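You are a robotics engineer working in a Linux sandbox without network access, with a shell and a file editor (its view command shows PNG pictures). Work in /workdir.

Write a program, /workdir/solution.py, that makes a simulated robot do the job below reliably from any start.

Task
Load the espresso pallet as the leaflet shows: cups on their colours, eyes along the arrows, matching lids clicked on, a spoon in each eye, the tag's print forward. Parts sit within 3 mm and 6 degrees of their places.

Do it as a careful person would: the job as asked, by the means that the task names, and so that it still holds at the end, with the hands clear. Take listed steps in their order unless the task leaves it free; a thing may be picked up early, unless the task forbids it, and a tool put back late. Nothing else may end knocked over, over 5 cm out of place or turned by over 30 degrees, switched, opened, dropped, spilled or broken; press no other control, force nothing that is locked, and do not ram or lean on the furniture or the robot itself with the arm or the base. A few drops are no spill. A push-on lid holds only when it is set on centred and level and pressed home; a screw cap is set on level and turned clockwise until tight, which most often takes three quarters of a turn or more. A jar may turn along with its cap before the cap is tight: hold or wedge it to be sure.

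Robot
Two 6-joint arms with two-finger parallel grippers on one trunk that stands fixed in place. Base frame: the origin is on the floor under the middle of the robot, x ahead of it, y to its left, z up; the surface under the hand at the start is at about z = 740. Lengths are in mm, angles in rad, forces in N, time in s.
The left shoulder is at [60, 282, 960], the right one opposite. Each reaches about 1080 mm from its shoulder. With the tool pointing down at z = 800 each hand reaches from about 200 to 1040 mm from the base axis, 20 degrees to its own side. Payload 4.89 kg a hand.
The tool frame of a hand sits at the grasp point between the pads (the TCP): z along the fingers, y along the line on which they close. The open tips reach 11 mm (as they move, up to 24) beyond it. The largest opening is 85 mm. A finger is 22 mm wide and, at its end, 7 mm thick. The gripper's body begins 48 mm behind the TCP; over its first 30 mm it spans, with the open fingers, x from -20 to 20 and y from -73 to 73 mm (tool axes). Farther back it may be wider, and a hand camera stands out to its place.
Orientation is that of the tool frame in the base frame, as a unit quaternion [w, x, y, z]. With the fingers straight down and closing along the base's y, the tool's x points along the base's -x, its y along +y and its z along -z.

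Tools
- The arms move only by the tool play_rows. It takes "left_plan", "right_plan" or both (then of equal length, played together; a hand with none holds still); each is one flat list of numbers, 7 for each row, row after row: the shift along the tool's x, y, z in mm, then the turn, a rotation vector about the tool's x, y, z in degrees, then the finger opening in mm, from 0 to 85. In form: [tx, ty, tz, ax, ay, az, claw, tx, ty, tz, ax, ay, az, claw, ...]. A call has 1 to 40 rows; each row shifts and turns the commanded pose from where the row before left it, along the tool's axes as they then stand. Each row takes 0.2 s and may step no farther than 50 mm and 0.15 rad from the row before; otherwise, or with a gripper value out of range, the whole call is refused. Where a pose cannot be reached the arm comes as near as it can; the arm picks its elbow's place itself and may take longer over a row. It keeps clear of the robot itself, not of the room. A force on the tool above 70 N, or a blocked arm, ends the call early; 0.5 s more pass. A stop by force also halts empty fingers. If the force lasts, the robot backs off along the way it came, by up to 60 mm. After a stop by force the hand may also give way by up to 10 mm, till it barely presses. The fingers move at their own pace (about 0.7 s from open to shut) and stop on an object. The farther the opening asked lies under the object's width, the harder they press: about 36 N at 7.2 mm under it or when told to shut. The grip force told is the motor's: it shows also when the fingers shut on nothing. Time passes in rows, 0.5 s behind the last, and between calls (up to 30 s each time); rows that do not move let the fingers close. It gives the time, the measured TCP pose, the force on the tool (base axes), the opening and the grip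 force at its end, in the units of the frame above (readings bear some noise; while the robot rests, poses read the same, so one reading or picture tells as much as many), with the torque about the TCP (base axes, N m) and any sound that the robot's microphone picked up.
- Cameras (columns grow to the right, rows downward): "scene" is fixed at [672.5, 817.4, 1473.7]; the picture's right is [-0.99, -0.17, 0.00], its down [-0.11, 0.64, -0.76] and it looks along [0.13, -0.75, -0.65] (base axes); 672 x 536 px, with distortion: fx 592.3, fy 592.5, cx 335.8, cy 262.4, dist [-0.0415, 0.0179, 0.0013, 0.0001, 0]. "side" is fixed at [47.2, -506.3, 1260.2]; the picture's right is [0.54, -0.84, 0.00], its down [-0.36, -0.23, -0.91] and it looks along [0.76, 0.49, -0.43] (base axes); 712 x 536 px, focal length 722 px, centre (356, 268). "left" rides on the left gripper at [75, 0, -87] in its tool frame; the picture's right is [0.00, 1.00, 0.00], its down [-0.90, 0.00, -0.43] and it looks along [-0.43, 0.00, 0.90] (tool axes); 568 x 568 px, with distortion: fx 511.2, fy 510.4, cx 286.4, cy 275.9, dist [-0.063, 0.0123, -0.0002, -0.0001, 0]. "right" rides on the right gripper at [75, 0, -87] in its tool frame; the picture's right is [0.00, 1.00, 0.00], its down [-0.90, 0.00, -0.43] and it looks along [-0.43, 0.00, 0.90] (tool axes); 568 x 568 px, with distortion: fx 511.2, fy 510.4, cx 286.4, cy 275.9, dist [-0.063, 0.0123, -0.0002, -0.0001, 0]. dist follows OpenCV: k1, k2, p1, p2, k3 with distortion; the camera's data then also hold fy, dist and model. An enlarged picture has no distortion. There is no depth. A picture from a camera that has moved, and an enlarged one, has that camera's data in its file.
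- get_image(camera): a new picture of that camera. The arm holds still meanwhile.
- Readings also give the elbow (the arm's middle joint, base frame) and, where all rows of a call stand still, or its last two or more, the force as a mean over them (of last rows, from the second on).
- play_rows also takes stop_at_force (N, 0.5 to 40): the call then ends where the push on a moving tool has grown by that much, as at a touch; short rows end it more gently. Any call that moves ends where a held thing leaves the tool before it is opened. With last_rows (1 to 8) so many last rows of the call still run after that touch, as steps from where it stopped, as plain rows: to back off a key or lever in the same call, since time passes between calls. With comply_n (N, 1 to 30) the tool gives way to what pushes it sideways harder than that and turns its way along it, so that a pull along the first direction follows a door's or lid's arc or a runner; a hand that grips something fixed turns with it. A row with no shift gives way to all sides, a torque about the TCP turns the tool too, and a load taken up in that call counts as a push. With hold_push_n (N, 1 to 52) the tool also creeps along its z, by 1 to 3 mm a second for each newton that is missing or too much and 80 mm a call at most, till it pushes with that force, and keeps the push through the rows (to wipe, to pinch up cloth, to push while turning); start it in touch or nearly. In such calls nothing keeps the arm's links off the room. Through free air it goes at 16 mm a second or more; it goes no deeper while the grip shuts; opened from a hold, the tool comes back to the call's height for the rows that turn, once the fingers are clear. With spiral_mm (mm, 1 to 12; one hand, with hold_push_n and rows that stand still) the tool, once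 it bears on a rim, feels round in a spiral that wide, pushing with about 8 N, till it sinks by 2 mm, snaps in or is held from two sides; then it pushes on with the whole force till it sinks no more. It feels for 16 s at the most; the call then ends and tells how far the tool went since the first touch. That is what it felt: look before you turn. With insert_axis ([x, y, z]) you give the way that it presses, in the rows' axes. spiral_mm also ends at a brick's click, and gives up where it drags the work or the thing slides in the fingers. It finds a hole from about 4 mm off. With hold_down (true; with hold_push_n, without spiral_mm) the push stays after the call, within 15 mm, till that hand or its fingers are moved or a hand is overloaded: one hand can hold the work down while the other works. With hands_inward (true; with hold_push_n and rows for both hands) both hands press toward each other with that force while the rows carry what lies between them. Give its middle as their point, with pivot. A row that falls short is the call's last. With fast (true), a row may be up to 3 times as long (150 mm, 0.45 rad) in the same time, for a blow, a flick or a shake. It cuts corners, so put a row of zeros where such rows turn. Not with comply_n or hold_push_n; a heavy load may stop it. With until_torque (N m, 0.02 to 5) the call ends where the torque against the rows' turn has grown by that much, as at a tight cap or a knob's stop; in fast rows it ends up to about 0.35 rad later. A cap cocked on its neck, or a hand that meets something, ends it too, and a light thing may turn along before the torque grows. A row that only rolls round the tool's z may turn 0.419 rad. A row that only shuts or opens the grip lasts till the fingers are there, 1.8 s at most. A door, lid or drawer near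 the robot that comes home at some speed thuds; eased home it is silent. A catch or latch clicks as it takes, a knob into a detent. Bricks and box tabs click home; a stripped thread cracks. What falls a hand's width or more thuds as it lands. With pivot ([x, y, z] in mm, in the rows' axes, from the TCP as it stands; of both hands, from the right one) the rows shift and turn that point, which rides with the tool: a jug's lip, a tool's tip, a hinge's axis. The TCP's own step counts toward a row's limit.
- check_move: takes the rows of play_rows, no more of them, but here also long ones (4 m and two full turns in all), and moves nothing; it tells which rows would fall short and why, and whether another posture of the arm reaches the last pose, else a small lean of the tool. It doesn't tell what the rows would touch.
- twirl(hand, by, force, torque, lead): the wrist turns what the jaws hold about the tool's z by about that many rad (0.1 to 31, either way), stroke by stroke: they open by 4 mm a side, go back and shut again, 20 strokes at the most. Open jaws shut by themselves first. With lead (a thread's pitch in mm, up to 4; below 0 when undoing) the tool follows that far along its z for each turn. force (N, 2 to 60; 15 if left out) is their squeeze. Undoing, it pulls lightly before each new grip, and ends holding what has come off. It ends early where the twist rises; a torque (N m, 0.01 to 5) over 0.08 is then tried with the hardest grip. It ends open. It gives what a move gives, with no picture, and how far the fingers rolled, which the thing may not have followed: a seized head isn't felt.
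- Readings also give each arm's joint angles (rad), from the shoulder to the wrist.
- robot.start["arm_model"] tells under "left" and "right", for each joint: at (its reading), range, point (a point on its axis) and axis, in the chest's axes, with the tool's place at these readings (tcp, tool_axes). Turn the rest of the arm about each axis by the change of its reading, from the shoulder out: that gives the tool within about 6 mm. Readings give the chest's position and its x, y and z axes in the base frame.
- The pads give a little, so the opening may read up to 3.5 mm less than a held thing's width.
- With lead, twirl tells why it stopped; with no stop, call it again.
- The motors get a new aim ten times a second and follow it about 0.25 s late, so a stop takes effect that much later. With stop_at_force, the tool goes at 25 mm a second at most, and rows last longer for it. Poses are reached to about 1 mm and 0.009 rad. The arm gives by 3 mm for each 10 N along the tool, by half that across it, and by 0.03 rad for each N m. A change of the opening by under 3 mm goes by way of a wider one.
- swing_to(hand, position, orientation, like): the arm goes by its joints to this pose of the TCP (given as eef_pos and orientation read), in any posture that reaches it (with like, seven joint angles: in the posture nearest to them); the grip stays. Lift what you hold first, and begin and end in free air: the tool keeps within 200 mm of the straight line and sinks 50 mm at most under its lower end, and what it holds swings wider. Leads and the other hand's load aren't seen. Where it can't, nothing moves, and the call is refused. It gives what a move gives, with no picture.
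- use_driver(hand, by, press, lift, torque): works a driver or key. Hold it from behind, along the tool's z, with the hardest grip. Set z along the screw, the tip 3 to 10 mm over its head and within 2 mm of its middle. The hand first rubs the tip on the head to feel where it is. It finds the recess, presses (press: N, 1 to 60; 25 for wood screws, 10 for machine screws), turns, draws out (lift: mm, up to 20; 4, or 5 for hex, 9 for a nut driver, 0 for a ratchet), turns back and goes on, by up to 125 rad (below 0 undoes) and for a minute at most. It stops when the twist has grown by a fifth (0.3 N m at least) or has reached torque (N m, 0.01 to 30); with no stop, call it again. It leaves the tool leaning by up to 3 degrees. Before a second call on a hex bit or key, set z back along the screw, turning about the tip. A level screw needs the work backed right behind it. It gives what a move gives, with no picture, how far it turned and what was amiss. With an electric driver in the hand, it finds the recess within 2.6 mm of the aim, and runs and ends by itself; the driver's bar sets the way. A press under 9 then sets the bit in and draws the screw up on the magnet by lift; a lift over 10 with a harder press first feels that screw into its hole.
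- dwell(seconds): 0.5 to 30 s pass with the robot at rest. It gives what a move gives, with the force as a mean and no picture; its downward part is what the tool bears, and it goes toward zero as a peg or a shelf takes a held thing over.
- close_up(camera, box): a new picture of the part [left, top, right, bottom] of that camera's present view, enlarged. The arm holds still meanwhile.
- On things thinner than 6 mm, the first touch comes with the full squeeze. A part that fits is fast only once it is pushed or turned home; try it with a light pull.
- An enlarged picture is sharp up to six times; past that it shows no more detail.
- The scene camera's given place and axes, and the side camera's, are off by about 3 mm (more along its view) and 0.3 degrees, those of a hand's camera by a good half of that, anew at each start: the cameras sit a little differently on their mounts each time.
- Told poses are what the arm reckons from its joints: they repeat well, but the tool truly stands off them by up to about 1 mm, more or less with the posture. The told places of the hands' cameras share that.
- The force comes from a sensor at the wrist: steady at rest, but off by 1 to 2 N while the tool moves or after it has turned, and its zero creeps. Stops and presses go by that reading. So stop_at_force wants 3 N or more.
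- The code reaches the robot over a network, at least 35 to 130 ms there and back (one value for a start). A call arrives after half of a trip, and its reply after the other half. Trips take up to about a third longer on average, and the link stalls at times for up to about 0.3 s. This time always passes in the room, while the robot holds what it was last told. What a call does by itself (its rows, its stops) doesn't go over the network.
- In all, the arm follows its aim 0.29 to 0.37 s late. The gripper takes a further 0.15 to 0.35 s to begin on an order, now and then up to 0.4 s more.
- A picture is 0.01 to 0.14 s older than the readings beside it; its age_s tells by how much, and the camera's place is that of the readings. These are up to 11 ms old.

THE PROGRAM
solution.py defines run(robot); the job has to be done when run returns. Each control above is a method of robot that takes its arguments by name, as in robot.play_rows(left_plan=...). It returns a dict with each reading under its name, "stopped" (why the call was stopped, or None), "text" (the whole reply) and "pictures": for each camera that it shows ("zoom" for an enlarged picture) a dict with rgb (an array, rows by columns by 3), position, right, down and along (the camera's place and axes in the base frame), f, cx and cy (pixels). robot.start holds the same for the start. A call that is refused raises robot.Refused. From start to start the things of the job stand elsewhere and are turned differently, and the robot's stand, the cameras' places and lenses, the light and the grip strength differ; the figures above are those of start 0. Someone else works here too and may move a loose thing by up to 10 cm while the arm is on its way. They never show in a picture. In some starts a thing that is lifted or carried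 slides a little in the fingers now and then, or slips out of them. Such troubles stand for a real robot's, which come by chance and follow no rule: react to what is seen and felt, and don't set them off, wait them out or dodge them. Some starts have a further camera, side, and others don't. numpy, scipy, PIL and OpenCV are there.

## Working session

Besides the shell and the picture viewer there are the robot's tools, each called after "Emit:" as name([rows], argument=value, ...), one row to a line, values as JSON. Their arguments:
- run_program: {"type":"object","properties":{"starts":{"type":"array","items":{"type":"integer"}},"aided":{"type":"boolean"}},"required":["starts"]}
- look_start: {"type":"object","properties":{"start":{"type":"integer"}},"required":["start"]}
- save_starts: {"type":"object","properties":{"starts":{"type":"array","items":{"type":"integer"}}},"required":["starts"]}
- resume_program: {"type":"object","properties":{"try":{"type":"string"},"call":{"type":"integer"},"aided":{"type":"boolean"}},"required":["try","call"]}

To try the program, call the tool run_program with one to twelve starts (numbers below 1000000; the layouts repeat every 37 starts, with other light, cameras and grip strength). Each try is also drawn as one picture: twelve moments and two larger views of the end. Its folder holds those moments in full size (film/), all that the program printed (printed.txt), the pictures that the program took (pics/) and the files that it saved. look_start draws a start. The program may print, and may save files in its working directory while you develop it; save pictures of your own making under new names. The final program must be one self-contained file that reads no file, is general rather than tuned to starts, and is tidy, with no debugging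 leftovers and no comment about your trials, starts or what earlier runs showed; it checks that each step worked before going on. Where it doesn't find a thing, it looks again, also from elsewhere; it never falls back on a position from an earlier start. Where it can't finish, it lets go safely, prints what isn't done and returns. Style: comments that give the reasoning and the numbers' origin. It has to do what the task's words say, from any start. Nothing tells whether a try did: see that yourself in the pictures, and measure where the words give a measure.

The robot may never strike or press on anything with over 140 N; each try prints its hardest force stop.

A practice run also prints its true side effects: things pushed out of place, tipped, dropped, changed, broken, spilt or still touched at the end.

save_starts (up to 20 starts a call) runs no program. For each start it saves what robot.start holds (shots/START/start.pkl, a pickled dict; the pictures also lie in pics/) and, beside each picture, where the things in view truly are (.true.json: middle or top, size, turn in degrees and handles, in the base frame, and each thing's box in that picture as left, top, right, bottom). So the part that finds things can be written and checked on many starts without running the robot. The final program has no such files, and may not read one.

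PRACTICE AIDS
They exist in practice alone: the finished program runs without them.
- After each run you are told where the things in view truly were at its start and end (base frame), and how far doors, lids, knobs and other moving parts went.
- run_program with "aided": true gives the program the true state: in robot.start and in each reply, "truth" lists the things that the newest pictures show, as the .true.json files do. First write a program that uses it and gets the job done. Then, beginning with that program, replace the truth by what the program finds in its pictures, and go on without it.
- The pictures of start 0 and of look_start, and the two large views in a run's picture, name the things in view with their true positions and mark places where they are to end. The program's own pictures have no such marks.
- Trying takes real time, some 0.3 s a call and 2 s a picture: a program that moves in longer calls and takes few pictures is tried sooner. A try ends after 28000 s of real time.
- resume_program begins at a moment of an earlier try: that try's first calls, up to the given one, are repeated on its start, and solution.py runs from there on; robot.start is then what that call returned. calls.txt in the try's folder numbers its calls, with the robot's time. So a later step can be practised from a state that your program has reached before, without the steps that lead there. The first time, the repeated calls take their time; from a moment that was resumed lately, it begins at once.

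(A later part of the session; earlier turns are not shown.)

```bash
cd /workdir && cat dev/p6_acting.py
```

```text
# ---------------------------------------------------------------- moving an arm

class Setback(Exception):
    """A step didn't work; the part is looked at again and the step is repeated."""


class Arm:
    """One arm with its camera. aim is the commanded pose, from which all rows are counted."""

    def __init__(self, robot, hand):
        self.robot, self.hand, self.side = robot, hand, SIDES[hand]
        self.reading, self.claw = robot.start, 85.0
        self.aim = self.measured()
        self.mount, self.mount_share = np.eye(4), 0.6
        self.calibrate(robot.start["pictures"][hand])
        self.rest = rest_pose(self.side)
        self.part = self.grip = None
        self.snapped = False

    def calibrate(self, picture):
        """Keep the camera's mount from the picture that has shown the open fingertips best."""
        if self.width() > 84.5 and self.mount_share < 0.93:
            share, mount = camera_mount(picture)
            if share > self.mount_share:
                self.mount, self.mount_share = mount, share

    def measured(self):
        w, x, y, z = self.reading[self.hand + "_orientation"]
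        return pose(self.reading[self.hand + "_eef_pos"],
                    Rotation.from_quat([x, y, z, w]).as_matrix())

    def resting(self):
        return length((self.aim - self.rest)[:3, 3]) < 30

    def width(self):
        return self.reading[self.hand + "_width"]

    def holds(self):
        """Whether the part is between the fingers; the pads may give by 3.5 mm."""
        return self.part is not None and (
            max(self.grip.width - 3.6, 0.8) < self.width() < self.grip.width + 2.5)

    def play(self, tools, claw=None, step=46.0, **options):
        """Go through these poses in rows of at most step mm. Tells whether a touch ended it."""
        self.claw = self.claw if claw is None else claw
        poses = [self.aim]
        for tool in tools:
            last, change = poses[-1], inv(poses[-1]) @ tool
            count = int(max(length(change[:3, 3]) / step, rotation_angle(change) / 0.145))
            poses += [blend(last, tool, (k + 1) / (count + 1)) for k in range(count + 1)]
        for first in range(0, len(poses) - 1, 40):
            batch = poses[first:first + 41]
            changes = [inv(a) @ b for a, b in zip(batch, batch[1:])]
            rows = [float(value) for change in changes for value in (
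                *change[:3, 3], *np.degrees(rotation_vector(change)), self.claw)]
            try:
                self.reading = self.robot.play_rows(**{self.hand + "_plan": rows}, **options)
            except self.robot.Refused as why:
                raise Setback(why) from why
            self.aim = batch[-1]
            self.snapped |= "snap" in self.reading.get("heard", "")
            if why := self.reading["stopped"]:
                self.aim = self.measured()
                if "as much as was asked" not in why:
                    raise Setback(why)
                # After a touch the aim lies on the row's line, as far along as the tool got.
                way = unit(batch[-1][:3, 3] - batch[0][:3, 3])
                self.aim = pose(way * (way @ (self.aim - batch[0])[:3, 3])) @ batch[0]
                return True
        return False

    def lag(self):
        """What to add to an aim: friction keeps the joints up to 3 mm behind, alike nearby."""
        return self.aim @ inv(self.measured())

    def reach(self, tool):
        """Go to a pose nearby, in free air, to within 0.3 mm."""
        for _ in range(3):
            self.play([self.lag() @ tool], step=15)
            if length(apply(inv(tool) @ self.measured(), 50 * Z) - 50 * Z) < 0.3:
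                break

    def lower(self, tool, force, slowly=5.0):
        """Go on down to a pose, the last mm slowly, till a touch. Gives the height that is left."""
        above = self.measured()[2, 3] - tool[2, 3]
        # A stop takes effect 0.25 s late: 1 mm a row keeps the overshoot to about that much.
        heights = [*np.arange(above - 4.5, slowly, -4.5), *np.arange(slowly, -0.1, -1)]
        way = [self.lag() @ raised(tool, height) for height in heights if height < max(above, 0.5)]
        self.play(way, stop_at_force=force)
        return self.measured()[2, 3] - tool[2, 3]

    def ease(self):
        """Stop pressing down, but stay in place."""
        self.play([raised(self.aim, (self.measured() - self.aim)[2, 3])])

    def wrench(self):
        return np.array([self.reading[self.hand + name]
                         for name in ("_wrist_force", "_wrist_torque")], float)

    def set_claw(self, claw):
        self.play([self.aim], claw)

    def look(self, point=None, size=None):
        """A new picture; with a point, an enlarged one of size mm round it."""
        if point is None:
            picture = self.robot.get_image(camera=self.hand)["pictures"][self.hand]
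            self.calibrate(picture)
        else:
            lens = self.robot.start["pictures"][self.hand]
            p = apply(inv(self.aim @ CAMERA), point)
            half, side = lens["f"] * size / 2 / p[2], len(lens["rgb"])
            centre = np.clip(lens["f"] * p[:2] / p[2] + (lens["cx"], lens["cy"]), half, side - half)
            box = [int(value) for value in np.clip([*(centre - half), *(centre + half)], 0, side)]
            picture = self.robot.close_up(camera=self.hand, box=box)["pictures"]["zoom"]
        return View(picture, min(self.width(), 85), self.mount)


# ---------------------------------------------------------------- the job

# Where to look for cups and lids, in the pallet's frame: the usual places first.
SURVEY = [(-105, 240), (95, 310), (-105, -240), (95, -310), (-130, 0), (-80, 430), (-80, -430),
          (220, 400), (220, -400), (110, 90), (110, -90)]
# Where to look for a fallen spoon or tag: all round the pallet.
FALL_SURVEY = [(-140, 0), (-120, 220), (-120, -220), (50, 170), (50, -170), (150, 0), (0, 380),
               (0, -380)]
# A toppled cup takes up to five moves, and each of them may have to be made three times.
MOST_TRIES = 18


class Job:
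    """Both arms and what is known of the bench. One arm works at a time; the other rests."""

    def __init__(self, robot):
        self.arms = {hand: Arm(robot, hand) for hand in SIDES}
        self.bench = None

    # ---- getting about

    def other(self, arm):
        return self.arms["right" if arm.hand == "left" else "left"]

    def travel(self, arm, tool, claw=None, meet=False):
        """Take a hand to a pose by a free way. The other goes to its rest, unless they meet."""
        other = self.other(arm)
        if not meet and tool is not arm.rest and not other.resting():
            self.travel(other, other.rest)
        solids = as_solids(arm_balls(other.side, other.aim, other.claw), other.aim, other.claw)
        if self.bench:
            solids += self.bench.obstacles(arm.part) + self.bench.floors
        load = arm.part and as_balls(apply(inv(arm.grip.tool), skin(arm.part.kind)))
        opening = arm.grip.width if arm.part else max(arm.width(), claw or 0)
        # What could fall between the loaded cups isn't carried over them: no hand fits down there.
        small = arm.part and arm.part.kind in ("lid", "spoon")
        via = self.bench.way_round(arm.aim[:3, 3], tool[:3, 3]) if small else ()
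        # A cup on the board is 70 mm tall. Staying above that also clears one that has been moved.
        way = route(arm.side, arm.aim, tool, min(opening, 85), load, solids,
                    PLATE_HEIGHT + TABLE_TOP + 70, via)
        if way is None:
            raise Setback("there is no free way for the hand")
        arm.play(way, claw)
        if length((arm.measured() - tool)[:3, 3]) > 12:
            arm.aim = arm.measured()
            raise Setback("the hand fell short of its pose")

    def approach(self, arm, tool, height, claw=None):
        """Go to stand above a pose and note it: should the step fail twice, plans avoid it."""
        self.bench.tried.append((arm.side, tool))
        self.travel(arm, raised(tool, height), claw)

    def view_of(self, point, distance, pitch, aside=0):
        """Look at a point with the arm that is better placed for it."""
        solids = self.bench.obstacles() + self.bench.floors if self.bench else []
        # An arm that is out already keeps the work up to 60 mm across the middle.
        arms = sorted(self.arms.values(), key=lambda arm: 120 * arm.resting() - arm.side * point[1])
        for arm in arms:
            for tool in viewpoints(arm.side, point, distance, pitch, aside):
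                if clearance(arm_balls(arm.side, tool, 85), solids) > 20:
                    self.travel(arm, tool, 85)
                    return arm.look()
        raise Setback("the place can't be looked at")

    # ---- finding

    def find_bench(self):
        """Find the pallet from afar, then the leaflet's stand, then the pallet from nearer."""
        for x, y in ((850, 0), (750, 250), (750, -250), (1000, 200), (1000, -200), (650, 0)):
            pallet = find_pallet(self.view_of(np.array([x, y, PLATE_HEIGHT]), 620, 12))
            if pallet is not None:
                break
        else:
            raise Setback("the pallet isn't to be seen")
        bench = Bench(pallet)
        for aside in (0, 15, -15):
            view = self.view_of(apply(pallet, (250, 0, 70)), 700, 32, aside)
            bench.leaflet = find_leaflet(view, bench)
            if bench.leaflet is not None:
                break
        else:
            raise Setback("the leaflet's stand isn't to be seen")
        self.bench = bench
        closer = find_pallet(self.view_of(apply(pallet, (-15, 0, 0)), 330, 0))
        self.bench = Bench(pallet if closer is None else closer)
        self.bench.leaflet = bench.leaflet

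    def search(self, first=()):
        """Look for the cups and lids whose places are unknown: first there, then all over."""
        bench = self.bench
        best = {part: 0.33 for part in bench.parts if part.kind in ATTITUDES and part.frame is None}
        places = [*first, *(apply(bench.pallet, (x, y, 0)) for x, y in SURVEY)]
        for aside in (0, 35, -35):
            for place in places:
                # A part in plain view scores over a half. Less may be a half-hidden part or a
                # coloured cloth, and is only trusted once the whole bench has been seen.
                if all(sure > (0.52 if aside == 0 else 0.33) for sure in best.values()):
                    return
                with contextlib.suppress(Setback):
                    view = self.view_of(place, 480, 18, aside)
                    for colour in {part.colour for part in best}:
                        for sure, part, frame in spot(view, bench, colour):
                            if sure > best.get(part, 1):
                                best[part], part.frame, part.eye_seen = sure, frame, False

    def search_fallen(self, part):
        """Look for a spoon or the tag: where it was lost, then farther off and from other sides."""
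        bench, others = self.bench, self.bench.obstacles(part)
        places = sorted((apply(bench.pallet, (x, y, 0)) for x, y in FALL_SURVEY),
                        key=lambda place: length(place - part.last))
        sides = (0, 0), (30, 50), (30, -50)
        looks = ([(part.last, *side) for side in sides]
                 + [(place, *side) for side in sides for place in places])
        for place, pitch, aside in looks:
            view = self.view_of(place, 320, pitch, aside)
            # A shadow's edge may score as much as a dim part, so a second picture decides.
            points = place + grid([0, -90, 90], [0, -90, 90], [0])
            sure, frame = spot_fallen(view, bench, part, points)
            finds = [(sure, frame, view.eye)]
            # It may also just have dropped into a slot.
            for slot in bench.goals(part) + bench.stops(part, None):
                if part.missed is None or length(slot[:3, 3] - part.missed) > 5:
                    frame, share = refit(view, part, slot, [1, 1, 0.5, 1, 1, 2], 2, others)
                    finds.append((share - 0.42, frame, None))
            for sure, frame, eye in sorted(finds, key=lambda find: -find[0])[:2]:
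                if sure > 0.27:
                    part.frame, part.seen_from = frame, eye
                    aside = best_side(bench, part, view.eye)
                    if self.track(self.view_of(part.middle(), 220, 30, aside), part):
                        return

    def track(self, view, part):
        """Bring a part's pose up to date from a near picture. Tells whether it is still there.

        A part at its place is measured against its seat in the same picture.
        """
        bench, others = self.bench, self.bench.obstacles(part)
        if part.seen_from is not None:
            share, frame = refind_fallen(view, bench, part)
            part.seen_from = view.eye
            if part.kind == "tag" and share > 0:
                frame = read_tag(view, frame)
        elif part.kind == "spoon":
            # It shows little but its edge, so its slot tells best where it is.
            frame, share = refit(view, part, in_slot(view, bench, part, part.frame),
                                 [0.1, 0.3, 0.5, 0.5, 0.2, 2], 2, others)
        elif part.kind == "tag":
            frame, share = see_tag(view, bench)
        else:
            frame, share = settle(view, bench, part, part.frame, others)
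        if share < 0.42 and part.kind in ATTITUDES:
            finds = [find for find in spot(view, bench, part.colour) if find[1] is part]
            share, _, frame = max(finds, key=lambda find: find[0], default=(0, None, None))
            part.eye_seen = False
        # In its slot a spoon or the tag is near dark edges, which part of any outline finds.
        if share < (0.35 if part.kind in ATTITUDES else 0.42 if part.seen_from is None else 0.26):
            part.missed = part.frame[:3, 3]
            part.lose()
            return False
        if part.kind == "cup":
            turned, seen = turn_to_eye(view, frame, others)
            if seen or not part.eye_seen:
                frame, part.eye_seen = turned, seen
        elif part.kind == "lid" and other_way_up(view, frame, others):
            frame, _ = settle(view, bench, part, frame @ UPTURN["lid"], others)
        part.frame = frame
        if bench.misfit(part)[0] < 10 and (part.clicked or part.kind != "lid"):
            part.frame = seat_error(view, bench, part) @ frame
        return True

    def inspect(self, view, part):
        if not self.track(view, part):
            raise Setback("it isn't where it was put")

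    def locate(self, part):
        """Make sure that a part's pose is known, and for a cup try to see its eye."""
        over_cups = apply(self.bench.pallet, (10, 0, LID_SEAT))
        if (part.frame is None and part.kind == "lid" and part.last is not None
                and length((part.last - over_cups)[:2]) < 160):
            part.frame = spot_on_cups(self.view_of(over_cups, 280, 15), self.bench, part)
< truncated lines 299-415 >
...f not taker.holds():
                taker.part = None
                raise Setback("the other hand missed it")
            giver.part = None
        finally:
            empty = taker if giver.part else giver
            empty.set_claw(empty.grip.opening if empty is giver else grip.opening)
            empty.play([backed(empty.aim, STAND_OFF)], step=20)

    def measure_hold(self, view, arm):
        """See how the part really sits between the fingers. The pads centre it across them."""
        part, held = arm.part, view.tool @ inv(arm.grip.tool)
        doubt = {"cup": [3, 0.6, 2, 2, 5, 2], "lid": [3, 0.4, 2, 1, 4, 1],
                 "spoon": [0.1, 0.3, 0, 0.7, 0, 0], "tag": [1.5, 0.3, 1.5, 0.7, 3, 2]}[part.kind]
        if abs(arm.grip.tool[2, 2]) < 0.7 and part.kind in FALLEN:
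            doubt = [3, 0.3, 2, 2, 3, 1]
        frame, share = refit(view, part, held, doubt, 3.5, axes=view.tool)
        if share < 0.6:
            # It may have slid: search farther.
            doubt = np.multiply(doubt, [3, 1, 4, 1, 3, 1])
            slid = refit(view, part, held, doubt, 10, axes=view.tool)
            frame, share = slid if slid[1] > share + 0.08 else (frame, share)
        if part.kind == "cup":
            turned, seen = turn_to_eye(view, frame, ())
            if seen:
                frame, part.eye_seen = turned, True
        arm.grip = arm.grip._replace(tool=inv(frame) @ view.tool)
        return part.solids(frame)

    def aim_at(self, view, part, move, held):
        """A move's end as this view has it. It shows the part too, so its errors cancel."""
        bench = self.bench
        if part.kind == "spoon":
            return raised(in_slot(view, bench, part, move.end, held), move.final * DROP["spoon"])
        if not move.final:
            return move.end
        if part.kind == "lid":
            cup = bench.cups[part.colour]
            others = bench.obstacles(cup) + held
            frame, share, count = fit(view, cup_outline(cup.colour), cup.frame,
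                                      [1.5, 1.5, 0, 0, 0, 0], 3, own=SHAPES["cup"], others=others)
            # A leaning hand's lid may hide the whole cup; then the pallet has to do.
            if count > 25 and share > 0.4:
                turned, seen = turn_to_eye(view, frame, others, range(-30, 31, 3))
                if seen and abs(heading(inv(bench.goals(cup)[0]) @ turned)) > 5:
                    cup.frame = turned
                    raise Setback("its cup has been turned")
                return frame @ inv(cup.frame) @ move.end
            if count > 60 and share < 0.25:
                cup.lose()
                raise Setback("its cup isn't in its place")
        return fit_pallet(view, bench, bench.loose_solids() + held) @ inv(bench.pallet) @ move.end

    def carry(self, arm, move):
        """Bring the held part over the end of its move. Gives that end as it is seen from there."""
        part = arm.part
        self.approach(arm, move.end @ arm.grip.tool, HOVER - 10)
        view = arm.look()
        end = self.aim_at(view, part, move, self.measure_hold(view, arm))
        tool = end @ arm.grip.tool
        _, _, elbow, _, _, roll = posture(arm.side, tool)
        if (rotation_angle(inv(arm.aim) @ tool) > 0.2 or elbow < 0.2 or abs(roll) > 3.03
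                or np.isinf(crowding(self.bench, part, end, arm.hand, arm.grip,
                                     self.bench.obstacles(part), 2.4))):
            raise Setback("it sits otherwise in the hand than it seemed")
        return end

    def put_down(self, arm, end):
        """Lower a part till it all but stands; pressed down, it would twist as it is let go."""
        tool = raised(end @ arm.grip.tool, 0.5)
        arm.play([arm.lag() @ raised(tool, 24)])
        left = arm.lower(tool, 4, slowly=4)
        # A lying cup may come to rest early on an eye that is hidden beneath it.
        if left > (5 if tilt(end) < 40 else 22):
            arm.play([raised(tool, HOVER - 10)])
            raise Setback("it met something on its way down")
        if arm.reading["stopped"]:
            arm.play([raised(arm.aim, 1.2)])

    def press_lid(self, arm, end):
        """Set the lid on its cup and press till it clicks, or till it slides in the fingers.

        It rests 2 mm above its seat and clicks at 11 to 16 N; the grip bears 11 to 25 N. If it
        is 1 mm or more off the middle, its skirt lands on the rim, 8 mm up.
        """
        tool = end @ arm.grip.tool
        arm.play([arm.lag() @ raised(tool, 18)])
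        arm.snapped = False
        arm.lower(raised(tool, 2), 3, slowly=8)
        zero = arm.wrench()
        for _ in range(16):
            arm.play([raised(arm.aim, -3.5)], step=1.8)
            force, torque = arm.wrench() - zero
            above = arm.measured()[2, 3] - tool[2, 3]
            if arm.snapped or above < -3.5 or (force[2] > 21 and above < 4):
                arm.part.clicked = arm.snapped
                return arm.ease()
            if force[2] > 21:
                break
            if force[2] > 3 and above > 5:
                # The torque tells on which side it has landed; that is the way to the middle.
                contact = arm.measured()[:3, 3] + 1000 * np.cross(force, torque) / (force @ force)
                way = unit((contact - end[:3, 3])[:2])
                lifted = raised(arm.aim, above + 3 + tool[2, 3] - arm.aim[2, 3])
                arm.play([lifted, shift(*way, 0) @ lifted])
        arm.play([raised(tool, HOVER - 10)], step=10)
        raise Setback("it doesn't go over the rim")

    def press_home(self, lid):
        """Press a lid that sits on its cup with the shut fingers, which needs no friction."""
        hand, press = plan_press(self.bench, lid)
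        arm, tool = self.arms[hand], lid.frame @ press
        self.approach(arm, tool, HOVER, 0)
        arm.snapped = False
        arm.lower(raised(tool, 2), 3)
        zero = arm.wrench()[0, 2]
        for _ in range(12):
            if not arm.snapped and arm.wrench()[0, 2] - zero < 28:
                arm.play([raised(arm.aim, -3)], step=1.5)
        # A lid that bears 28 N at the height of its seat was home already.
        seat = self.bench.goals(lid)[0] @ press
        lid.clicked = arm.snapped or abs(arm.measured()[2, 3] - seat[2, 3]) < 1
        lid.pressed = True
        arm.play([raised(tool, HOVER)], 70, step=15)
        self.inspect(arm.look(), lid)

    def insert(self, arm, move, end):
        """Thread a spoon or the tag into its slot, aiming anew from just above the mouth."""
        part = arm.part
        depth = SLOT.high[2] if part.kind == "tag" else SPOON_HANG - move.final * DROP["spoon"]
        # A cup would tip under a push on its eye; the other slots are firm and may rub a little.
        force = 3 if part.kind == "spoon" and move.final else 7
        # The tag's black edge doesn't show against the slot's mouth, so it is looked at higher up.
        rise = depth + (6 if part.kind == "spoon" else 26)
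        # One picture can't tell a slide along the fingers from a slide or a turn across them, so
        # later tries feel to either side.
        for aside in (0, 0, 2.2, -2.2, 4.4, -4.4, 6.6, -6.6):
            above = arm.lag() @ raised(end @ arm.grip.tool, rise)
            arm.play([raised(above, 6), above], step=15)
            view = arm.look(end[:3, 3] + (rise + 6) * Z, 100)
            held = self.measure_hold(view, arm)
            end = self.aim_at(view, part, move, held)
            tool = end @ shift(aside, 0, 0) @ arm.grip.tool
            arm.reach(raised(tool, depth + 3))
            if arm.lower(raised(tool, depth - 5), force, slowly=9) < 1.5:
                if arm.lower(tool, force + 4, slowly=1) < depth / 2:
                    return end
        raise Setback("it doesn't go into its slot")

    def true_up(self, arm):
        """Lid and spoon may turn the light cup. Turn it back by the spoon that is in its eye."""
        bench, spoon = self.bench, arm.part
        for _ in range(3):
            view = arm.look()
            held = spoon.solids(view.tool @ inv(arm.grip.tool))
            cup, seen = see_eye(view, bench, spoon.colour, held)
            place = fit_pallet(view, bench, bench.loose_solids() + held) @ ring_place(spoon.colour)
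            off = apply(inv(place) @ cup, EYE_SLOT * X)[1]
            if not seen or abs(off) < 1.2:
                return
            arm.reach(pose(-np.clip(off, -4, 4) * place[:3, 1]) @ arm.measured())

    def release(self, arm, end):
        part, opening = arm.part, arm.grip.opening
        arm.part = None
        part.frame = end
        self.bench.tried.clear()
        arm.set_claw(opening if part.kind != "spoon" else 12)
        arm.play([raised(arm.aim, HOVER)], step=15)

    def set_aside(self, arm):
        """Put the held part down on a free spot, turned as it is."""
        part, frame = arm.part, arm.aim @ inv(arm.grip.tool)
        if part.kind == "tag" and tilt(frame) > 160:
            # On its head it can't be passed on, so it is let go aslant and falls flat.
            frame = frame @ turn(Y, 25)
        ends = [self.bench.set_down(part.kind, pose(spot - frame[:3, 3]) @ frame)
                for spot in self.bench.free_spots(part)]
        if not ends:
            raise Setback("there is no free spot for it")
        end = min(ends, key=lambda end: strain(arm.side, end @ arm.grip.tool))
        self.travel(arm, raised(end @ arm.grip.tool, HOVER - 10))
        self.put_down(arm, end)
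        self.release(arm, end)
        if part.kind in FALLEN:
            part.lose()

    def advance(self, part):
        """Make one move with a part, to its place or to a stop on the way, and look at it."""
        arm = next((arm for arm in self.arms.values() if arm.part), None)
        if arm is None:
            self.locate(part)
            if self.in_place(part):
                return
            if part.kind in FALLEN and tilt(part.frame) > 35:
                return self.pick_up(part)
            on_cup = part.kind == "lid" and np.less(self.bench.misfit(part), (5.5, 6)).all()
            if on_cup and not part.pressed:
                return self.press_home(part)
            move = self.pick(part)
            arm = self.arms[move.hand]
        elif arm.part is not part:
            return self.set_aside(arm)
        else:
            move = plan_move(self.bench, part, arm.aim @ inv(arm.grip.tool), (arm.hand, arm.grip))
            if move is None:
                return self.hand_over(arm) if part.kind in FALLEN else self.set_aside(arm)
        end = self.carry(arm, move)
        if part.kind in ("spoon", "tag"):
            end = raised(self.insert(arm, move, end), -move.final * DROP.get(part.kind, 0))
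            if part.kind == "spoon" and move.final:
                self.true_up(arm)
        elif part.kind == "lid" and move.final:
            self.press_lid(arm, end)
        else:
            self.put_down(arm, end)
        self.release(arm, end)
        arm.set_claw(70)
        if part.kind == "lid" and tilt(end) > 40:
            # It has tipped over, out of this camera's sight.
            return part.lose()
        self.inspect(arm.look(), part)

    def in_place(self, part):
        """Whether it was last seen in its place, with a margin on the task's 3 mm and 6 degrees."""
        far, turned = self.bench.misfit(part)
        if part.kind == "cup":
            return far < 2.2 and turned < 3 and part.eye_seen
        return far < 3 and turned < 4.5 and (part.clicked or part.kind != "lid")

    def recover(self):
        """After a setback: note what has slipped out, and lift the hands clear of the work."""
        for arm in self.arms.values():
            if arm.part and not arm.holds():
                part, arm.part = arm.part, None
                part.last, part.eye_seen = arm.aim[:3, 3] * (1, 1, 0) + PLATE_HEIGHT * Z, False
                arm.set_claw(arm.grip.opening)
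            if arm.aim[2, 3] < PLATE_HEIGHT + 110:
                arm.play([within_reach(arm.side, raised(arm.aim, 40))], step=15)

    def open_steps(self):
        """The parts that aren't in their places, in the leaflet's order."""
        bench = self.bench
        order = [parts[colour] for row in (("blue", "orange"), ("red", "yellow"))
                 for parts in (bench.cups, bench.lids) for colour in row]
        return [part for part in order + bench.spoons + [bench.tag] if not self.in_place(part)]

    def load(self):
        """Work on the first open step till none is left."""
        troubled = False
        while parts := self.open_steps():
            parts[0].tries += 1
            if parts[0].tries > MOST_TRIES:
                raise Setback(f"the {parts[0]} can't be brought to its place")
            try:
                if troubled:
                    self.recover()
                troubled = False
                self.advance(parts[0])
            except Setback as why:
                print(f"{parts[0]}: {why}; trying again")
                troubled = True

    def review(self):
        """Look the loaded pallet over, since a later step may have upset an earlier one."""
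        bench = self.bench
        unseen = [*bench.lids.values(), *bench.spoons, bench.tag]
        for y, aside in ((60, -30), (-60, 30), (0, 0), (70, 40), (-70, -40)):
            with contextlib.suppress(Setback):
                view = self.view_of(apply(bench.pallet, (-10, y, 45)), 260, 25, aside)
                unseen = [part for part in unseen if refit(
                    view, part, part.frame, [2, 2, 1, 1, 1, 1], 3, bench.obstacles(part))[1] < 0.45]
            if not unseen:
                return
        for part in unseen:
            part.lose()

    def do(self):
        self.find_bench()
        self.search()
        self.load()
        self.review()
        self.load()

    def let_go(self, arm):
        """Put down what a hand still holds: on a free spot, or else on what is below it."""
        try:
            self.set_aside(arm)
        except Setback:
            if arm.holds():
                arm.lower(raised(arm.aim, PLATE_HEIGHT + TABLE_TOP - arm.aim[2, 3]), 3)
            arm.part = None
            arm.set_claw(arm.grip.opening)
            arm.play([raised(arm.aim, HOVER)], step=15)

    def withdraw(self):
        """Leave the bench with empty hands, whatever has gone before."""
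        with contextlib.suppress(Setback):
            self.recover()
        for arm in self.arms.values():
            with contextlib.suppress(Setback):
                if arm.part:
                    self.let_go(arm)
                self.travel(arm, arm.rest)


def run(robot):
    job = Job(robot)
    try:
        job.do()
    except Setback as why:
        missing = ", ".join(map(str, job.open_steps())) if job.bench else "all parts"
        print(f"Not done: {why}. Still to be loaded: {missing}.")
    job.withdraw()
```

```bash
cd /workdir && sed -n 295,420p dev/p6_acting.py
```

```text
        over_cups = apply(self.bench.pallet, (10, 0, LID_SEAT))
        if (part.frame is None and part.kind == "lid" and part.last is not None
                and length((part.last - over_cups)[:2]) < 160):
            part.frame = spot_on_cups(self.view_of(over_cups, 280, 15), self.bench, part)
        if part.frame is None and part.kind in FALLEN:
            self.search_fallen(part)
        elif part.frame is None:
            self.search([] if part.last is None else [part.last])
        for aside in (0, 60):
            if part.frame is not None and part.kind == "cup" and not part.eye_seen:
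                self.track(self.view_of(part.middle(), 230, 0, aside), part)
        if part.frame is None:
            # The whole bench has been searched from three sides; twice more is enough.
            part.tries += MOST_TRIES // 3
            raise Setback("it isn't to be seen")

    # ---- picking and placing

    def plan(self, part):
        """A part's next move, and the twist that the closing fingers will give it."""
        # A spoon has 17 degrees of play in its holder, so the fingers may twist it a little.
        for twist in (0, 11, -11) if part.kind == "spoon" else (0,):
            start = part.frame @ turn(Z, twist)
            if move := plan_move(self.bench, part, start):
                return move, turn(Z, twist)
        # Only a nearer picture can change this, so a few more tries are enough.
        part.tries += MOST_TRIES // 6
        self.track(self.view_of(part.middle(), 230, 10), part)
        raise Setback("no grip leads to its place")

    def pick(self, part):
        """Take a part, after a last look from right above it. Gives the planned move."""
        move, twist = self.plan(part)
        arm, grip, planned = self.arms[move.hand], move.grip, part.frame
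        self.approach(arm, planned @ twist @ grip.tool, HOVER, grip.opening)
        if not self.track(arm.look(), part):
            raise Setback("it is no longer where it was")
        frame = part.frame @ twist
        tool, change = frame @ grip.tool, inv(planned) @ part.frame
        if (length(change[:3, 3]) > 12 or rotation_angle(change) > 0.2
                or posture(arm.side, tool)[2] < 0.2 or np.isinf(crowding(
                    self.bench, part, frame, arm.hand, grip, self.bench.obstacles(part), 1.4))):
            raise Setback("it lies otherwise than it seemed")
        arm.play([arm.lag() @ raised(tool, HOVER - 14)])
        if arm.lower(tool, 6, slowly=2) > 2.5:
            raise Setback("the fingers met something")
        arm.set_claw(0)
        self.lift(arm, part, grip)
        return move

    def lift(self, arm, part, grip, aside=(0, 0, 0)):
        """Check that the shut fingers hold the part, draw it aside, lift it and check again."""
        frame, arm.part, arm.grip = part.frame, part, grip
        part.lose()
        if not arm.holds():
            part.missed = frame[:3, 3]
            raise Setback("the fingers missed it")
        heights = (2, HOVER) if any(aside) else (HOVER,)
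        arm.play([pose(aside) @ raised(arm.aim, height) for height in heights], step=20)
        if not arm.holds():
            part.frame = frame
            raise Setback("it slipped out as it was lifted")
        part.missed = part.seen_from = None

    def pick_up(self, part):
        """Take up a fallen spoon or tag. It is 2 to 3 mm thick, so the tips feel for the floor."""
        bench, obstacles = self.bench, self.bench.obstacles(part)
        choice = plan_floor_grip(bench, part)
        if choice is None:
            raise Setback("the fingers have no room where it lies")
        arm, where, grip = self.arms[choice[0]], choice[1], floor_grip(bench, part, *choice[1:])
        planned = part.frame @ grip.tool
        self.approach(arm, planned, HOVER, grip.opening)
        if not self.track(arm.look(), part):
            raise Setback("it is no longer where it was")
        grip = floor_grip(bench, part, *choice[1:])
        tool = part.frame @ grip.tool
        change = inv(planned) @ tool
        cost = grip.cost + crowding(bench, part, part.frame, arm.hand, grip, obstacles, 1.4)
        if length(change[:3, 3]) > 15 or rotation_angle(change) > 0.25 or np.isinf(cost):
            raise Setback("it lies otherwise than it seemed")
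        arm.play([arm.lag() @ raised(tool, height) for height in (HOVER - 14, 18)], step=20)
        # The tips move forward as they close.
        closing = tip_depth(grip.width) - tip_depth(grip.opening)
        if arm.lower(raised(tool, -4 - closing), 3, slowly=7) > 8:
            raise Setback("the fingers met something")
        # Tips that hit so low an edge at full speed may ride up on it.
        arm.play([raised(arm.aim, closing - 1)], grip.width + 3)
        arm.set_claw(0)
        # A spoon that lies on its edge is less than half as wide.
        on_edge = part.kind == "spoon" and 0.8 < arm.width() < 0.5 * grip.width
        tool = squared(inv(part.frame) @ arm.measured(), where.point, Y if on_edge else where.axis)
        width = round(arm.width()) if on_edge else grip.width
        self.lift(arm, part, grip._replace(tool=tool, width=width), bench.way_out(part))

    def hand_over(self, giver):
        """Pass a part to the other hand, which takes it by its top as it would take it standing."""
        part, taker = giver.part, self.other(giver)
        self.measure_hold(giver.look(), giver)
        plan = plan_meeting(self.bench, part, giver.hand, giver.grip)
        if plan is None:
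            return self.set_aside(giver)
        tool, grip = plan
        self.travel(giver, tool)
        held = giver.measured() @ inv(giver.grip.tool)
        self.travel(taker, backed(held @ grip.tool, STAND_OFF), grip.opening, meet=True)
        try:
            taker.play([backed(held @ grip.tool, 45)], step=25)
            view = taker.look(apply(held, MIDDLES[part.kind]), 100)
            frame, share = see_offered(view, part, giver.measured(), giver.grip)
            giver.grip = giver.grip._replace(tool=inv(frame) @ giver.measured())
            grip = min(GRIPS[part.kind],
                       key=lambda other: rotation_angle(inv(view.tool) @ frame @ other.tool))
            if share < 0.4 or not hands_clear(giver.grip, grip):
                raise Setback("it isn't held out as it seemed")
            taker.reach(backed(frame @ grip.tool, 30))
            if taker.play([taker.lag() @ frame @ grip.tool], step=4, stop_at_force=5):
                raise Setback("the other hand met something")
            taker.set_claw(0)
            taker.part, taker.grip = part, grip
            if not taker.holds():
                taker.part = None
                raise Setback("the other hand missed it")
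            giver.part = None
        finally:
            empty = taker if giver.part else giver
```

```bash
cd /workdir && cat dev/p5_planning.py
```

```text
# ---------------------------------------------------------------- the arms

SIDES = {"left": 1, "right": -1}
SHOULDER = np.array([60.0, 420.0, 960.0])
UPPER_ARM, FOREARM, WRIST_OFFSET, WRIST_LINK, TOOL_LENGTH = 425.0, 392.0, 134.0, 100.0, 242.0


def arm_axes(side, azimuth, pitch):
    """The arm plane's outward direction, its inward normal, and the wrist link's direction."""
    c, s = np.cos(azimuth)[..., None], np.sin(azimuth)[..., None]
    out = c * X + s * Y
    pitch = np.asarray(pitch)[..., None]
    return out, side * (s * X - c * Y), np.cos(pitch) * out - np.sin(pitch) * Z


def posture(side, tools):
    """Azimuth, shoulder, elbow, wrist pitch, swing and roll for tool poses, with the elbow up."""
    x, z = tools[..., :3, 0], tools[..., :3, 2]
    wrist = tools[..., :3, 3] - TOOL_LENGTH * z - SHOULDER * (1, side, 1)
    span = np.maximum(length(wrist[..., :2]), WRIST_OFFSET)
    azimuth = np.arctan2(wrist[..., 1], wrist[..., 0]) + side * np.arcsin(WRIST_OFFSET / span)
    out, inward, _ = arm_axes(side, azimuth, 0)
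    pitch = np.arctan2(-(z * out).sum(-1), -z[..., 2])
    link = arm_axes(side, azimuth, pitch)[2]
    joint = wrist - WRIST_LINK * link
    far, high = (joint * out).sum(-1), joint[..., 2]
    bend = (far ** 2 + high ** 2 - UPPER_ARM ** 2 - FOREARM ** 2) / (2 * UPPER_ARM * FOREARM)
    elbow = np.arccos(np.clip(bend, -1, 1))
    shoulder = np.arctan2(far, high) - np.arctan2(FOREARM * np.sin(elbow),
                                                  UPPER_ARM + FOREARM * np.cos(elbow))
    swing = np.arccos(np.clip((z * inward).sum(-1), -1, 1))
    roll = np.arctan2((np.cross(x, link) * z).sum(-1), -(link * x).sum(-1))
    return np.stack([azimuth, shoulder, elbow, pitch, swing, roll], -1)


def skeleton(side, joints):
    """The tool pose of one posture, and balls (x, y, z, radius) over forearm and wrist."""
    azimuth, shoulder, elbow, pitch, swing, roll = joints
    out, inward, link = arm_axes(side, azimuth, pitch)
    bend = SHOULDER * (1, side, 1) + UPPER_ARM * (np.sin(shoulder) * out + np.cos(shoulder) * Z)
    end = bend + FOREARM * (np.sin(shoulder + elbow) * out + np.cos(shoulder + elbow) * Z)
    joint = end + WRIST_OFFSET * inward
    wrist = joint + WRIST_LINK * link
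    z = np.cos(swing) * inward - np.sin(swing) * (np.sin(pitch) * out + np.cos(pitch) * Z)
    x = -np.cos(roll) * link - np.sin(roll) * np.cross(z, link)
    centres = [bend, (bend + 3 * end) / 4, end, (end + joint) / 2, joint, joint - 30 * link, wrist]
    return (pose(wrist + TOOL_LENGTH * z, np.column_stack([x, np.cross(z, x), z])),
            np.column_stack([centres, np.full(len(centres), 62.0)]))


def strain(side, tools):
    """How awkward tool poses are for an arm; infinite near a joint's end or a singular pose."""
    azimuth, _, elbow, _, swing, roll = np.moveaxis(posture(side, tools), -1, 0)
    lean = np.degrees(np.arccos(np.clip(-tools[..., 2, 2], -1, 1)))
    # The roll ends at 3.05 rad, and with the elbow at 0.3 rad only 9 mm of reach are left.
    fine = ((elbow > 0.3) & (elbow < 2.6) & (np.abs(swing - np.pi / 2) < 1.1)
            & (np.abs(roll) < 2.95) & (np.abs(azimuth) < 1.3) & (lean < 67))
    cost = ((lean / 35) ** 2 + (np.maximum(lean - 54, 0) / 4) ** 2
            + (np.maximum(0.65 - elbow, 0) / 0.3) ** 2 + 0.03 * roll ** 2 + 0.3 * azimuth ** 2)
    return np.where(fine, cost, np.inf)


def raised(tool, height):
    return shift(0, 0, height) @ tool


def within_reach(side, tool):
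    """The pose, drawn toward the shoulder as far as it takes to leave the elbow bent."""
    while (joints := posture(side, tool))[2] < 0.3:
        tool = pose(-3 * arm_axes(side, joints[0], 0)[0] - 0.5 * Z) @ tool
    return tool


# ---------------------------------------------------------------- room to move

def surface_points(solid, spacing=7.0):
    if solid.radii:
        heights = np.linspace(solid.low[2], solid.high[2], 5)
        points = np.vstack([circle(solid.radius(z), z, 20) for z in heights])
    else:
        points = grid(*(np.linspace(a, b, int(np.ceil((b - a) / spacing)) + 1)
                        for a, b in zip(solid.low, solid.high)))
    return apply(solid.frame, points)


def as_balls(points, radius=0.0):
    return np.column_stack([points, np.full(len(points), radius)])


@functools.lru_cache(None)
def hand_balls(opening):
    """The hand as balls in the tool frame: fingers, links, palm, body, cable box and camera."""
    fingers = [surface_points(solid, spacing)
               for solid, spacing in zip(finger_solids(opening), (8, 10, 17) * 2)]
    return np.vstack([as_balls(np.vstack(fingers)),
                      as_balls(grid([0], np.linspace(-52, 52, 7), [-68, -88]), 22),
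                      as_balls(grid([0], [0], [-110, -140, -170, -200]), 44),
                      [(-36, 0, -101, 28), (52, 0, -108, 20), (80, 0, -99, 28)]])


def placed(frame, balls):
    return np.column_stack([apply(frame, balls[:, :3]), balls[:, 3]])


def arm_balls(side, tool, opening, load=None):
    """The whole arm's balls in the base frame; load holds more of them in the tool frame."""
    balls = hand_balls(round(opening))
    balls = balls if load is None else np.vstack([balls, load])
    return np.vstack([placed(tool, balls), skeleton(side, posture(side, tool))[1]])


def rest_pose(side):
    """Where a hand waits: drawn back, and on the right clear of the wall."""
    return shift(*((300, 350) if side > 0 else (330, -305)), 1040) @ DOWN


@functools.lru_cache(None)
def resting_arm(side):
    """An arm at its rest as an obstacle, with 20 mm to spare."""
    balls = arm_balls(side, rest_pose(side), 85)
    return [Ball(*ball) for ball in balls[balls[:, 3] > 0] + (0, 0, 0, 20)]


def as_solids(balls, tool, opening):
    """A hand or a whole arm as an obstacle to the other."""
    return ([Ball(*ball) for ball in balls if ball[3] > 0]
            + [solid.at(tool) for solid in finger_solids(opening)])


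def clearance(balls, solids, enough=25.0):
    """The least gap between balls and solids, up to enough."""
    least = enough
    for solid in solids:
        near = balls[length(balls[:, :3] - solid.centre) - balls[:, 3] < solid.reach + least]
        if len(near):
            least = min(least, (solid.distance(near[:, :3]) - near[:, 3]).min())
    return least


def route(side, start, end, opening, load, solids, floor, via=()):
    """Tool poses from start to end: straight up, across by the joints, straight down.

    The way across is the lowest that clears the solids and keeps everything above floor. Points
    in via bend it sideways.
    """
    near = length((end - start)[:2, 3]) < 25 and rotation_angle(inv(start) @ end) < 0.3
    corners = np.array([start[:3, 3], *via, end[:3, 3]])[:, :2]
    run = np.concatenate([[0], np.cumsum(length(np.diff(corners, axis=0)))])
    best = 3, None
    for level in min(start[2, 3], end[2, 3]) + np.arange(0, 330, 15):
        a, b = (posture(side, within_reach(side, raised(tool, max(level - tool[2, 3], 0))))
                for tool in (start, end))
        # Every other pose becomes a row, which may be 50 mm and 0.15 rad long.
        rows = int(max(np.hypot(run[-1], (end - start)[2, 3]) / 40, np.abs(b - a).max() / 0.12)) + 1
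        shares = np.linspace(0, 1, 2 * rows + 1)
        way = np.array([skeleton(side, a + share * (b - a))[0] for share in shares])
        if len(via):
            way[1:-1, :2, 3] = np.transpose([np.interp(shares[1:-1] * run[-1], run, values)
                                             for values in corners.T])
        way = [within_reach(side, tool) for tool in way]
        balls = np.vstack([arm_balls(side, tool, opening, load) for tool in way])
        gap = clearance(balls, solids)
        if near and gap > 2:
            return [end, end]
        gap = min(gap, (balls[:, 2] - balls[:, 3]).min() - floor)
        if gap > best[0]:
            # The arm lags and would cut the corners, so it waits a row at each.
            best = gap, way[:1] + way[::2] + way[-1:] + [end]
        if gap >= 14:
            break
    return best[1]


def viewpoints(side, target, distance, pitch, aside=0):
    """Tool poses that look at a point, the best first; aside walks round it, in degrees."""
    azimuth = bearing(target - SHOULDER * (1, side, 1))
    # The fingers fill the picture's lower corners, so the target goes 4 degrees above its middle.
    sight = inv(CAMERA @ turn(X, 4) @ shift(0, 0, distance))
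    options = [(more + abs(round_) / 2, turn(Z, azimuth + aside + round_) @ turn(Y, -pitch - more))
               for more in range(0, 50, 5) for round_ in (0, -20, 20, -40, 40)]
    tools = [pose(target) @ rotation @ DOWN @ pose(rotation=CAMERA[:3, :3])
             @ turn(X, 4) @ sight for _, rotation in sorted(options, key=lambda pair: pair[0])]
    return [tool for tool in tools if strain(side, tool) < 4]


# ---------------------------------------------------------------- grips

# Grips are approached from this far above, which also draws a spoon out of its 44 mm holder.
HOVER = 54.0
# The lid leaves the fingers no room to take a spoon all the way: it slides the last bit alone.
DROP = {"spoon": 17.0}
# A grip: the tool's pose in the part's frame, the part's width, the opening to come with, what the
# grip costs, and the gap that it keeps to other things. Sight and arm err by about 1 mm each.
Grip = collections.namedtuple("Grip", "tool width opening cost gap", defaults=(0, 2.4))
Move = collections.namedtuple("Move", "hand grip end final")
# Where there is no more room the fingers may all but brush things, since they stop at a touch.
TIGHT = 0.3


def pinch(azimuth, pitch, top, depth, width, opening, cost=0.0):
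    """A grip across a part's axis at height top, whose pads reach at most depth below that.

    The hand is pitched about the line on which it closes. The contact then moves toward the
    pad's lower corner, so as to stay 7 mm or more inside both of the edges that meet there.
    """
    c, s = np.cos(np.radians(pitch)), abs(np.sin(np.radians(pitch)))
    if abs(pitch) <= 60:
        from_side = min(11, max(11 - 4 * abs(pitch) / 45, depth / (c + s)))
        from_tip = (depth - from_side * s) / c
    else:
        from_side, from_tip = min(depth, 11), 11
    contact = shift(np.sign(pitch) * (11 - from_side), 0, tip_depth(width) - from_tip)
    tool = turn(Z, azimuth) @ shift(0, 0, top) @ turn(Y, -pitch) @ DOWN @ inv(contact)
    return Grip(tool, width, opening, cost)


def both_ways(*pitches):
    return (0,) + pitches + tuple(-pitch for pitch in pitches)


GRIPS = {
    # By the rim: 9 mm deep passes over the eye, 16 mm deep leaves more room for error. The steep
    # pitches are for a cup that lies on its side.
    "cup": [pinch(azimuth, pitch, CUP_HEIGHT, depth, 2 * CUP_RIM, 72, cost)
            for azimuth in ALL_ROUND for depth, cost in ((16, 0), (9.2, 0.6))
            for pitch in both_ways(10, 20, 30, 38, 45, 68, 83, 98, 113)],
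    # By the skirt, with the pads 1.5 mm over the lid's lower edge, or more where it leans.
    "lid": [pinch(azimuth, pitch, LID_SKIRT, depth, 2 * LID_RADIUS, 76, cost)
            for azimuth in ALL_ROUND for depth, cost in ((9, 0), (7, 0.8))
            for pitch in both_ways(8, 16, 24, 32, 40)],
    "spoon": [pinch(azimuth, pitch, 70, 21.5, 4.8, 20)
              for azimuth in (0, 180) for pitch in both_ways(5, 10, 15, 20, 25, 30, 35, 40)],
    "tag": [pinch(azimuth, pitch, 36, 20, 50, 66)
            for azimuth in (0, 180) for pitch in both_ways(10, 20, 30, 40)]}


def upturned(kind, grips):
    return [grip._replace(tool=UPTURN[kind] @ grip.tool) for grip in grips]


# For a part that is hemmed in or stands on its head: fingers that open only 4 mm a side, grips on a
# lying cup's waist and on its foot, and grips on a lid from its edge or its hollow side.
RESCUE_GRIPS = {
    "cup": [grip._replace(opening=62) for grip in GRIPS["cup"]]
    + [pinch(azimuth, pitch, 27, 11, 47.5, 57, 1)
       for azimuth in ALL_ROUND for pitch in (68, 83, 98, 113, -68, -83, -98, -113)]
    + upturned("cup", [pinch(azimuth, pitch, CUP_HEIGHT, 19, 42, 54)
                       for azimuth in ALL_ROUND for pitch in both_ways(15, 30, 45, 55)]),
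    "lid": [grip._replace(opening=68) for grip in GRIPS["lid"]]
    + [pinch(azimuth, pitch, LID_SKIRT / 2, 11, 2 * LID_RADIUS, 68, 1)
       for azimuth in ALL_ROUND for pitch in (70, 90, 110, -70, -90, -110)]
    + upturned("lid", [pinch(azimuth, pitch, LID_SKIRT, 11, 2 * LID_RADIUS, 68)
                       for azimuth in ALL_ROUND for pitch in both_ways(15, 30, 45, 60)])}
RESCUE_GRIPS = {kind: [grip._replace(gap=TIGHT) for grip in grips]
                for kind, grips in RESCUE_GRIPS.items()}


def effort(bench, side, tools):
    """What it costs an arm to stand at tool poses and above them."""
    return (np.maximum(strain(side, tools), strain(side, raised(tools, HOVER)))
            + bench.wariness(side, tools))


def crowding(bench, part, frame, hand, grip, obstacles, slack=0.0):
    """The cost of how near a grip and its approach come to things; infinite if they may touch."""
    least = grip.gap - slack
    shut, opened = (arm_balls(SIDES[hand], frame @ grip.tool, opening)
                    for opening in (grip.width, grip.opening))
    if clearance(np.vstack([shut, opened]), bench.floors, 1) < least / 3:
        return np.inf
    balls = np.vstack([shut] + [opened + (0, 0, height, 0) for height in (0, 10, 22, 36, HOVER)])
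    if part.kind == "cup":
        # An eye that hasn't been seen may be anywhere round the band.
        eye = [EYE, EYE_NECK] if part.eye_seen else [cone((42, EYE_TOP), (45, 45))]
        obstacles = obstacles + [solid.at(frame) for solid in eye]
    gap = clearance(balls, obstacles + resting_arm(-SIDES[hand]), 9)
    return np.inf if gap < least else ((9 - gap) / 5) ** 2


def cheapest_way(costs, goal_count):
    """The (place, choice) pairs of the cheapest way from place 0 to a goal, in up to five moves.

    costs holds what each choice of hand and grip costs at each place: start, goals, stops.
    """
    places = np.arange(len(costs))
    to_go = np.where((places > 0) & (places <= goal_count), 0, np.inf)
    stages, best, least = [], None, np.inf
    # One more move counts as much as two rather awkward grips.
    while len(stages) < 5 and least > 4 * (len(stages) + 1):
        ends = costs + to_go[:, None]
        totals = costs + ends.min(0) + 4
        stages.append((totals.argmin(1), ends.argmin(0)))
        if totals[0].min() < least:
            best, least = list(stages), totals[0].min()
        to_go = np.where(places > goal_count, totals.min(1), np.inf)
    way, place = [], 0
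    for choice_at, end_of in reversed(best or []):
        choice = choice_at[place]
        way += [(place, choice), (end_of[choice], choice)]
        place = end_of[choice]
    return way


def first_move(bench, part, start, grips, held):
    """The first move on a part's way from start to its place with these grips, or None.

    Reach is worked out for every choice at once. Room is slow to work out, so that is done only
    for the way that leads so far, and what is untested counts for more as the search goes on.
    """
    choices = [(hand, grip) for hand in SIDES for grip in grips]
    goals, stops = bench.goals(part), bench.stops(part, start)
    frames = [start] + [raised(goal, DROP.get(part.kind, 0)) for goal in goals] + stops
    tools = np.array([grip.tool for grip in grips])
    costs = np.array([np.hstack([effort(bench, side, frame @ tools) for side in SIDES.values()])
                      for frame in frames]) + [grip.cost for _, grip in choices]
    untested, surcharge, obstacles = np.isfinite(costs), 0.0, bench.obstacles(part)
    if held:
        costs[0] = [0 if hand == held[0] and grip is held[1] else np.inf for hand, grip in choices]
        untested[0] = False
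    while way := cheapest_way(costs + surcharge * untested, len(goals)):
        if not any(untested[pair] for pair in way):
            place, choice = way[1]
            return Move(*choices[choice], frames[place], len(way) == 2)
        for place, choice in (pair for pair in way if untested[pair]):
            hand, grip = choices[choice]
            costs[place, choice] += crowding(bench, part, frames[place], hand, grip, obstacles)
            untested[place, choice] = False
            if np.isinf(costs[place, choice]):
                break
        else:
            surcharge += 0.03
    return None


def plan_move(bench, part, start, held=None):
    """As first_move, with the usual grips if they do. held is the hand and grip that have it."""
    for grips in (GRIPS, RESCUE_GRIPS):
        if part.kind in grips:
            choice = grips[part.kind] + [held[1]] if held else grips[part.kind]
            if move := first_move(bench, part, start, choice, held):
                return move
    return None


def plan_press(bench, lid):
    """The best hand and tool pose for pressing on the middle of a lid with shut fingers."""
    presses = [Grip(turn(Z, azimuth) @ shift(0, 0, LID_DOT) @ turn(Y, -pitch) @ DOWN
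                    @ shift(-11 * np.sign(pitch), 0, -tip_depth(0)), 0, 0)
               for azimuth in range(0, 360, 45) for pitch in both_ways(15, 30, 40)]
    obstacles = bench.obstacles(lid)
    options = [(effort(bench, side, lid.frame @ press.tool)
                + crowding(bench, lid, lid.frame, hand, press, obstacles), hand, press.tool)
               for hand, side in SIDES.items() for press in presses]
    return min(options, key=lambda option: option[0])[1:]


# ---------------------------------------------------------------- taking up what has fallen

# Grips on a fallen part: where the pads' middle goes, the line they close on, the width and the
# cost. The cheap ones leave the part's top to the other hand; the rest only get it into the open.
FloorGrip = collections.namedtuple("FloorGrip", "point axis width cost")
FLOOR_GRIPS = {
    "spoon": [FloorGrip(z * Z, X, 6, cost)
              for z, cost in ((29, 0), (25, 0.3), (21, 0.5), (17, 0.7), (13, 0.9), (9, 1))]
    + [FloorGrip(57 * Z, X, 19, 4), FloorGrip(35 * Z, Z, 70, 6)],
    "tag": [FloorGrip(z * Z, Y, 50, cost) for z, cost in ((0, 0), (-5, 1), (18, 4), (38, 4.5))]
    + [FloorGrip(18 * Z + y * Y, Z, 36, 4.5) for y in (0, -25, 25)]}


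def floor_grip(bench, part, where, yaw, pitch):
    """A grip from above on a fallen part, with the tips down on what it lies on.

    A hand that leans at all takes the part 7 mm off the pads' middle, by their lower corner.
    """
    point, line = apply(part.frame, where.point), part.frame[:3, :3] @ where.axis
    if part.kind == "spoon" and where.axis is X:
        line = np.cross(Z, part.frame[:3, 2])
    # What lies askew across the 22 mm wide pads needs that much more room between them.
    askew = abs(np.tan(np.radians(yaw)))
    opening, tip = where.width + max(11, round(6 + 22 * askew)), tip_depth(where.width)
    tool = (pose(point) @ turn(Z, bearing(line) - 90 + yaw) @ turn(Y, -pitch) @ DOWN
            @ shift(-7 * np.sign(pitch), 0, -tip))
    corners = apply(tool, grid([-11, 11], [-opening / 2 - 7, opening / 2 + 7], [tip]))
    rise = max((bench.level(corners) + 1 - corners[:, 2]).max(), -16)
    cost = where.cost + np.sqrt(abs(pitch)) / 1.7 + 2.5 * askew + 8 * askew ** 2
    # Two pictures give the part's height to about 5 mm. Tips any higher would close over it.
    if rise > 9 or abs(unit(line)[2]) > 0.5:
        cost = np.inf
    return Grip(inv(part.frame) @ raised(tool, rise), where.width, opening, cost, TIGHT)


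def plan_floor_grip(bench, part):
    """The best hand for a fallen part and the place, yaw and pitch of its grip, or None."""
    best, obstacles = (np.inf, None), bench.obstacles(part)
    for where in FLOOR_GRIPS[part.kind]:
        # The closing pads turn a spoon that lies askew between them.
        yaws = both_ways(12, 24, 36) if where.width < 20 else [0]
        for yaw, flip, pitch in itertools.product(yaws, (0, 180), both_ways(2, 15, 30)):
            grip = floor_grip(bench, part, where, yaw + flip, pitch)
            for hand, side in SIDES.items():
                cost = grip.cost + effort(bench, side, part.frame @ grip.tool)
                if cost < best[0]:
                    cost += crowding(bench, part, part.frame, hand, grip, obstacles)
                if cost < best[0]:
                    best = cost, (hand, where, yaw + flip, pitch)
    return best[1]


def squared(tool, point, axis):
    """A grip as the closing pads leave it: centred on a point and along an axis of the part."""
    turned = tool @ turn(X, -90)
    way = axis if axis @ tool[:3, 1] > 0 else -axis
    tool = aligned(turned, way, apply(inv(turned), point)) @ turn(X, 90)
    return tool @ shift(0, apply(inv(tool), point)[1], 0)


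# How far back along its fingers a hand waits before a hand-over and withdraws after it.
STAND_OFF = 120.0


def backed(tool, distance):
    return tool @ shift(0, 0, -distance)


def hands_clear(grip, other):
    """Whether two grips on one part leave each other room, also while the hands come and go."""
    backs = 0, 30, 60
    balls = np.vstack([placed(backed(other.tool, back), hand_balls(other.opening))
                       for back in backs])
    hands = [as_solids(placed(tool, hand_balls(grip.opening)), tool, grip.opening)
             for tool in (backed(grip.tool, back) for back in backs)]
    return all(clearance(balls, solids) > 2 for solids in hands)


def plan_meeting(bench, part, hand, grip):
    """Where a hand best passes a part to the other: its tool pose and the other's grip, or None.

    Neither hand can point sideways, so they lean 45 degrees each and form a V.
    """
    side, options = SIDES[hand], []
    # Over open board, should the part fall again.
    places = np.vstack([grid([-130], np.arange(-100, 151, 50), [125]),
                        grid([-50, 0], [-200, 200], [125])])
    vees = np.array([bench.pallet @ pose(place) @ turn(Z, yaw) @ turn(Y, -pitch)
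                     for place in places for yaw in range(-45, 46, 15) for pitch in (0, 15)])
    for other in GRIPS[part.kind]:
        mine, theirs = grip.tool[:3, 2], other.tool[:3, 2]
        if theirs[2] < -0.999 and 60 < angle(mine, theirs) < 110 and hands_clear(grip, other):
            up, left = -unit(mine + theirs), side * unit(theirs - mine)
            axes = np.column_stack([np.cross(left, up), left, up])
            frames = vees @ inv(pose(MIDDLES[part.kind], axes))
            costs = sum(strain(whose, backed(frames @ hold.tool, back)) for back in (0, STAND_OFF)
                        for whose, hold in ((side, grip), (-side, other)))
            options += [(costs[k], frames[k], other) for k in np.flatnonzero(np.isfinite(costs))]
    for _, frame, other in sorted(options, key=lambda option: option[0]):
        balls = np.vstack([arm_balls(whose, backed(frame @ hold.tool, back), hold.opening)
                           for back in (0, STAND_OFF)
                           for whose, hold in ((side, grip), (-side, other))])
        if clearance(balls, bench.obstacles(part) + bench.floors) > 20:
            return frame @ grip.tool, other
    return None
```

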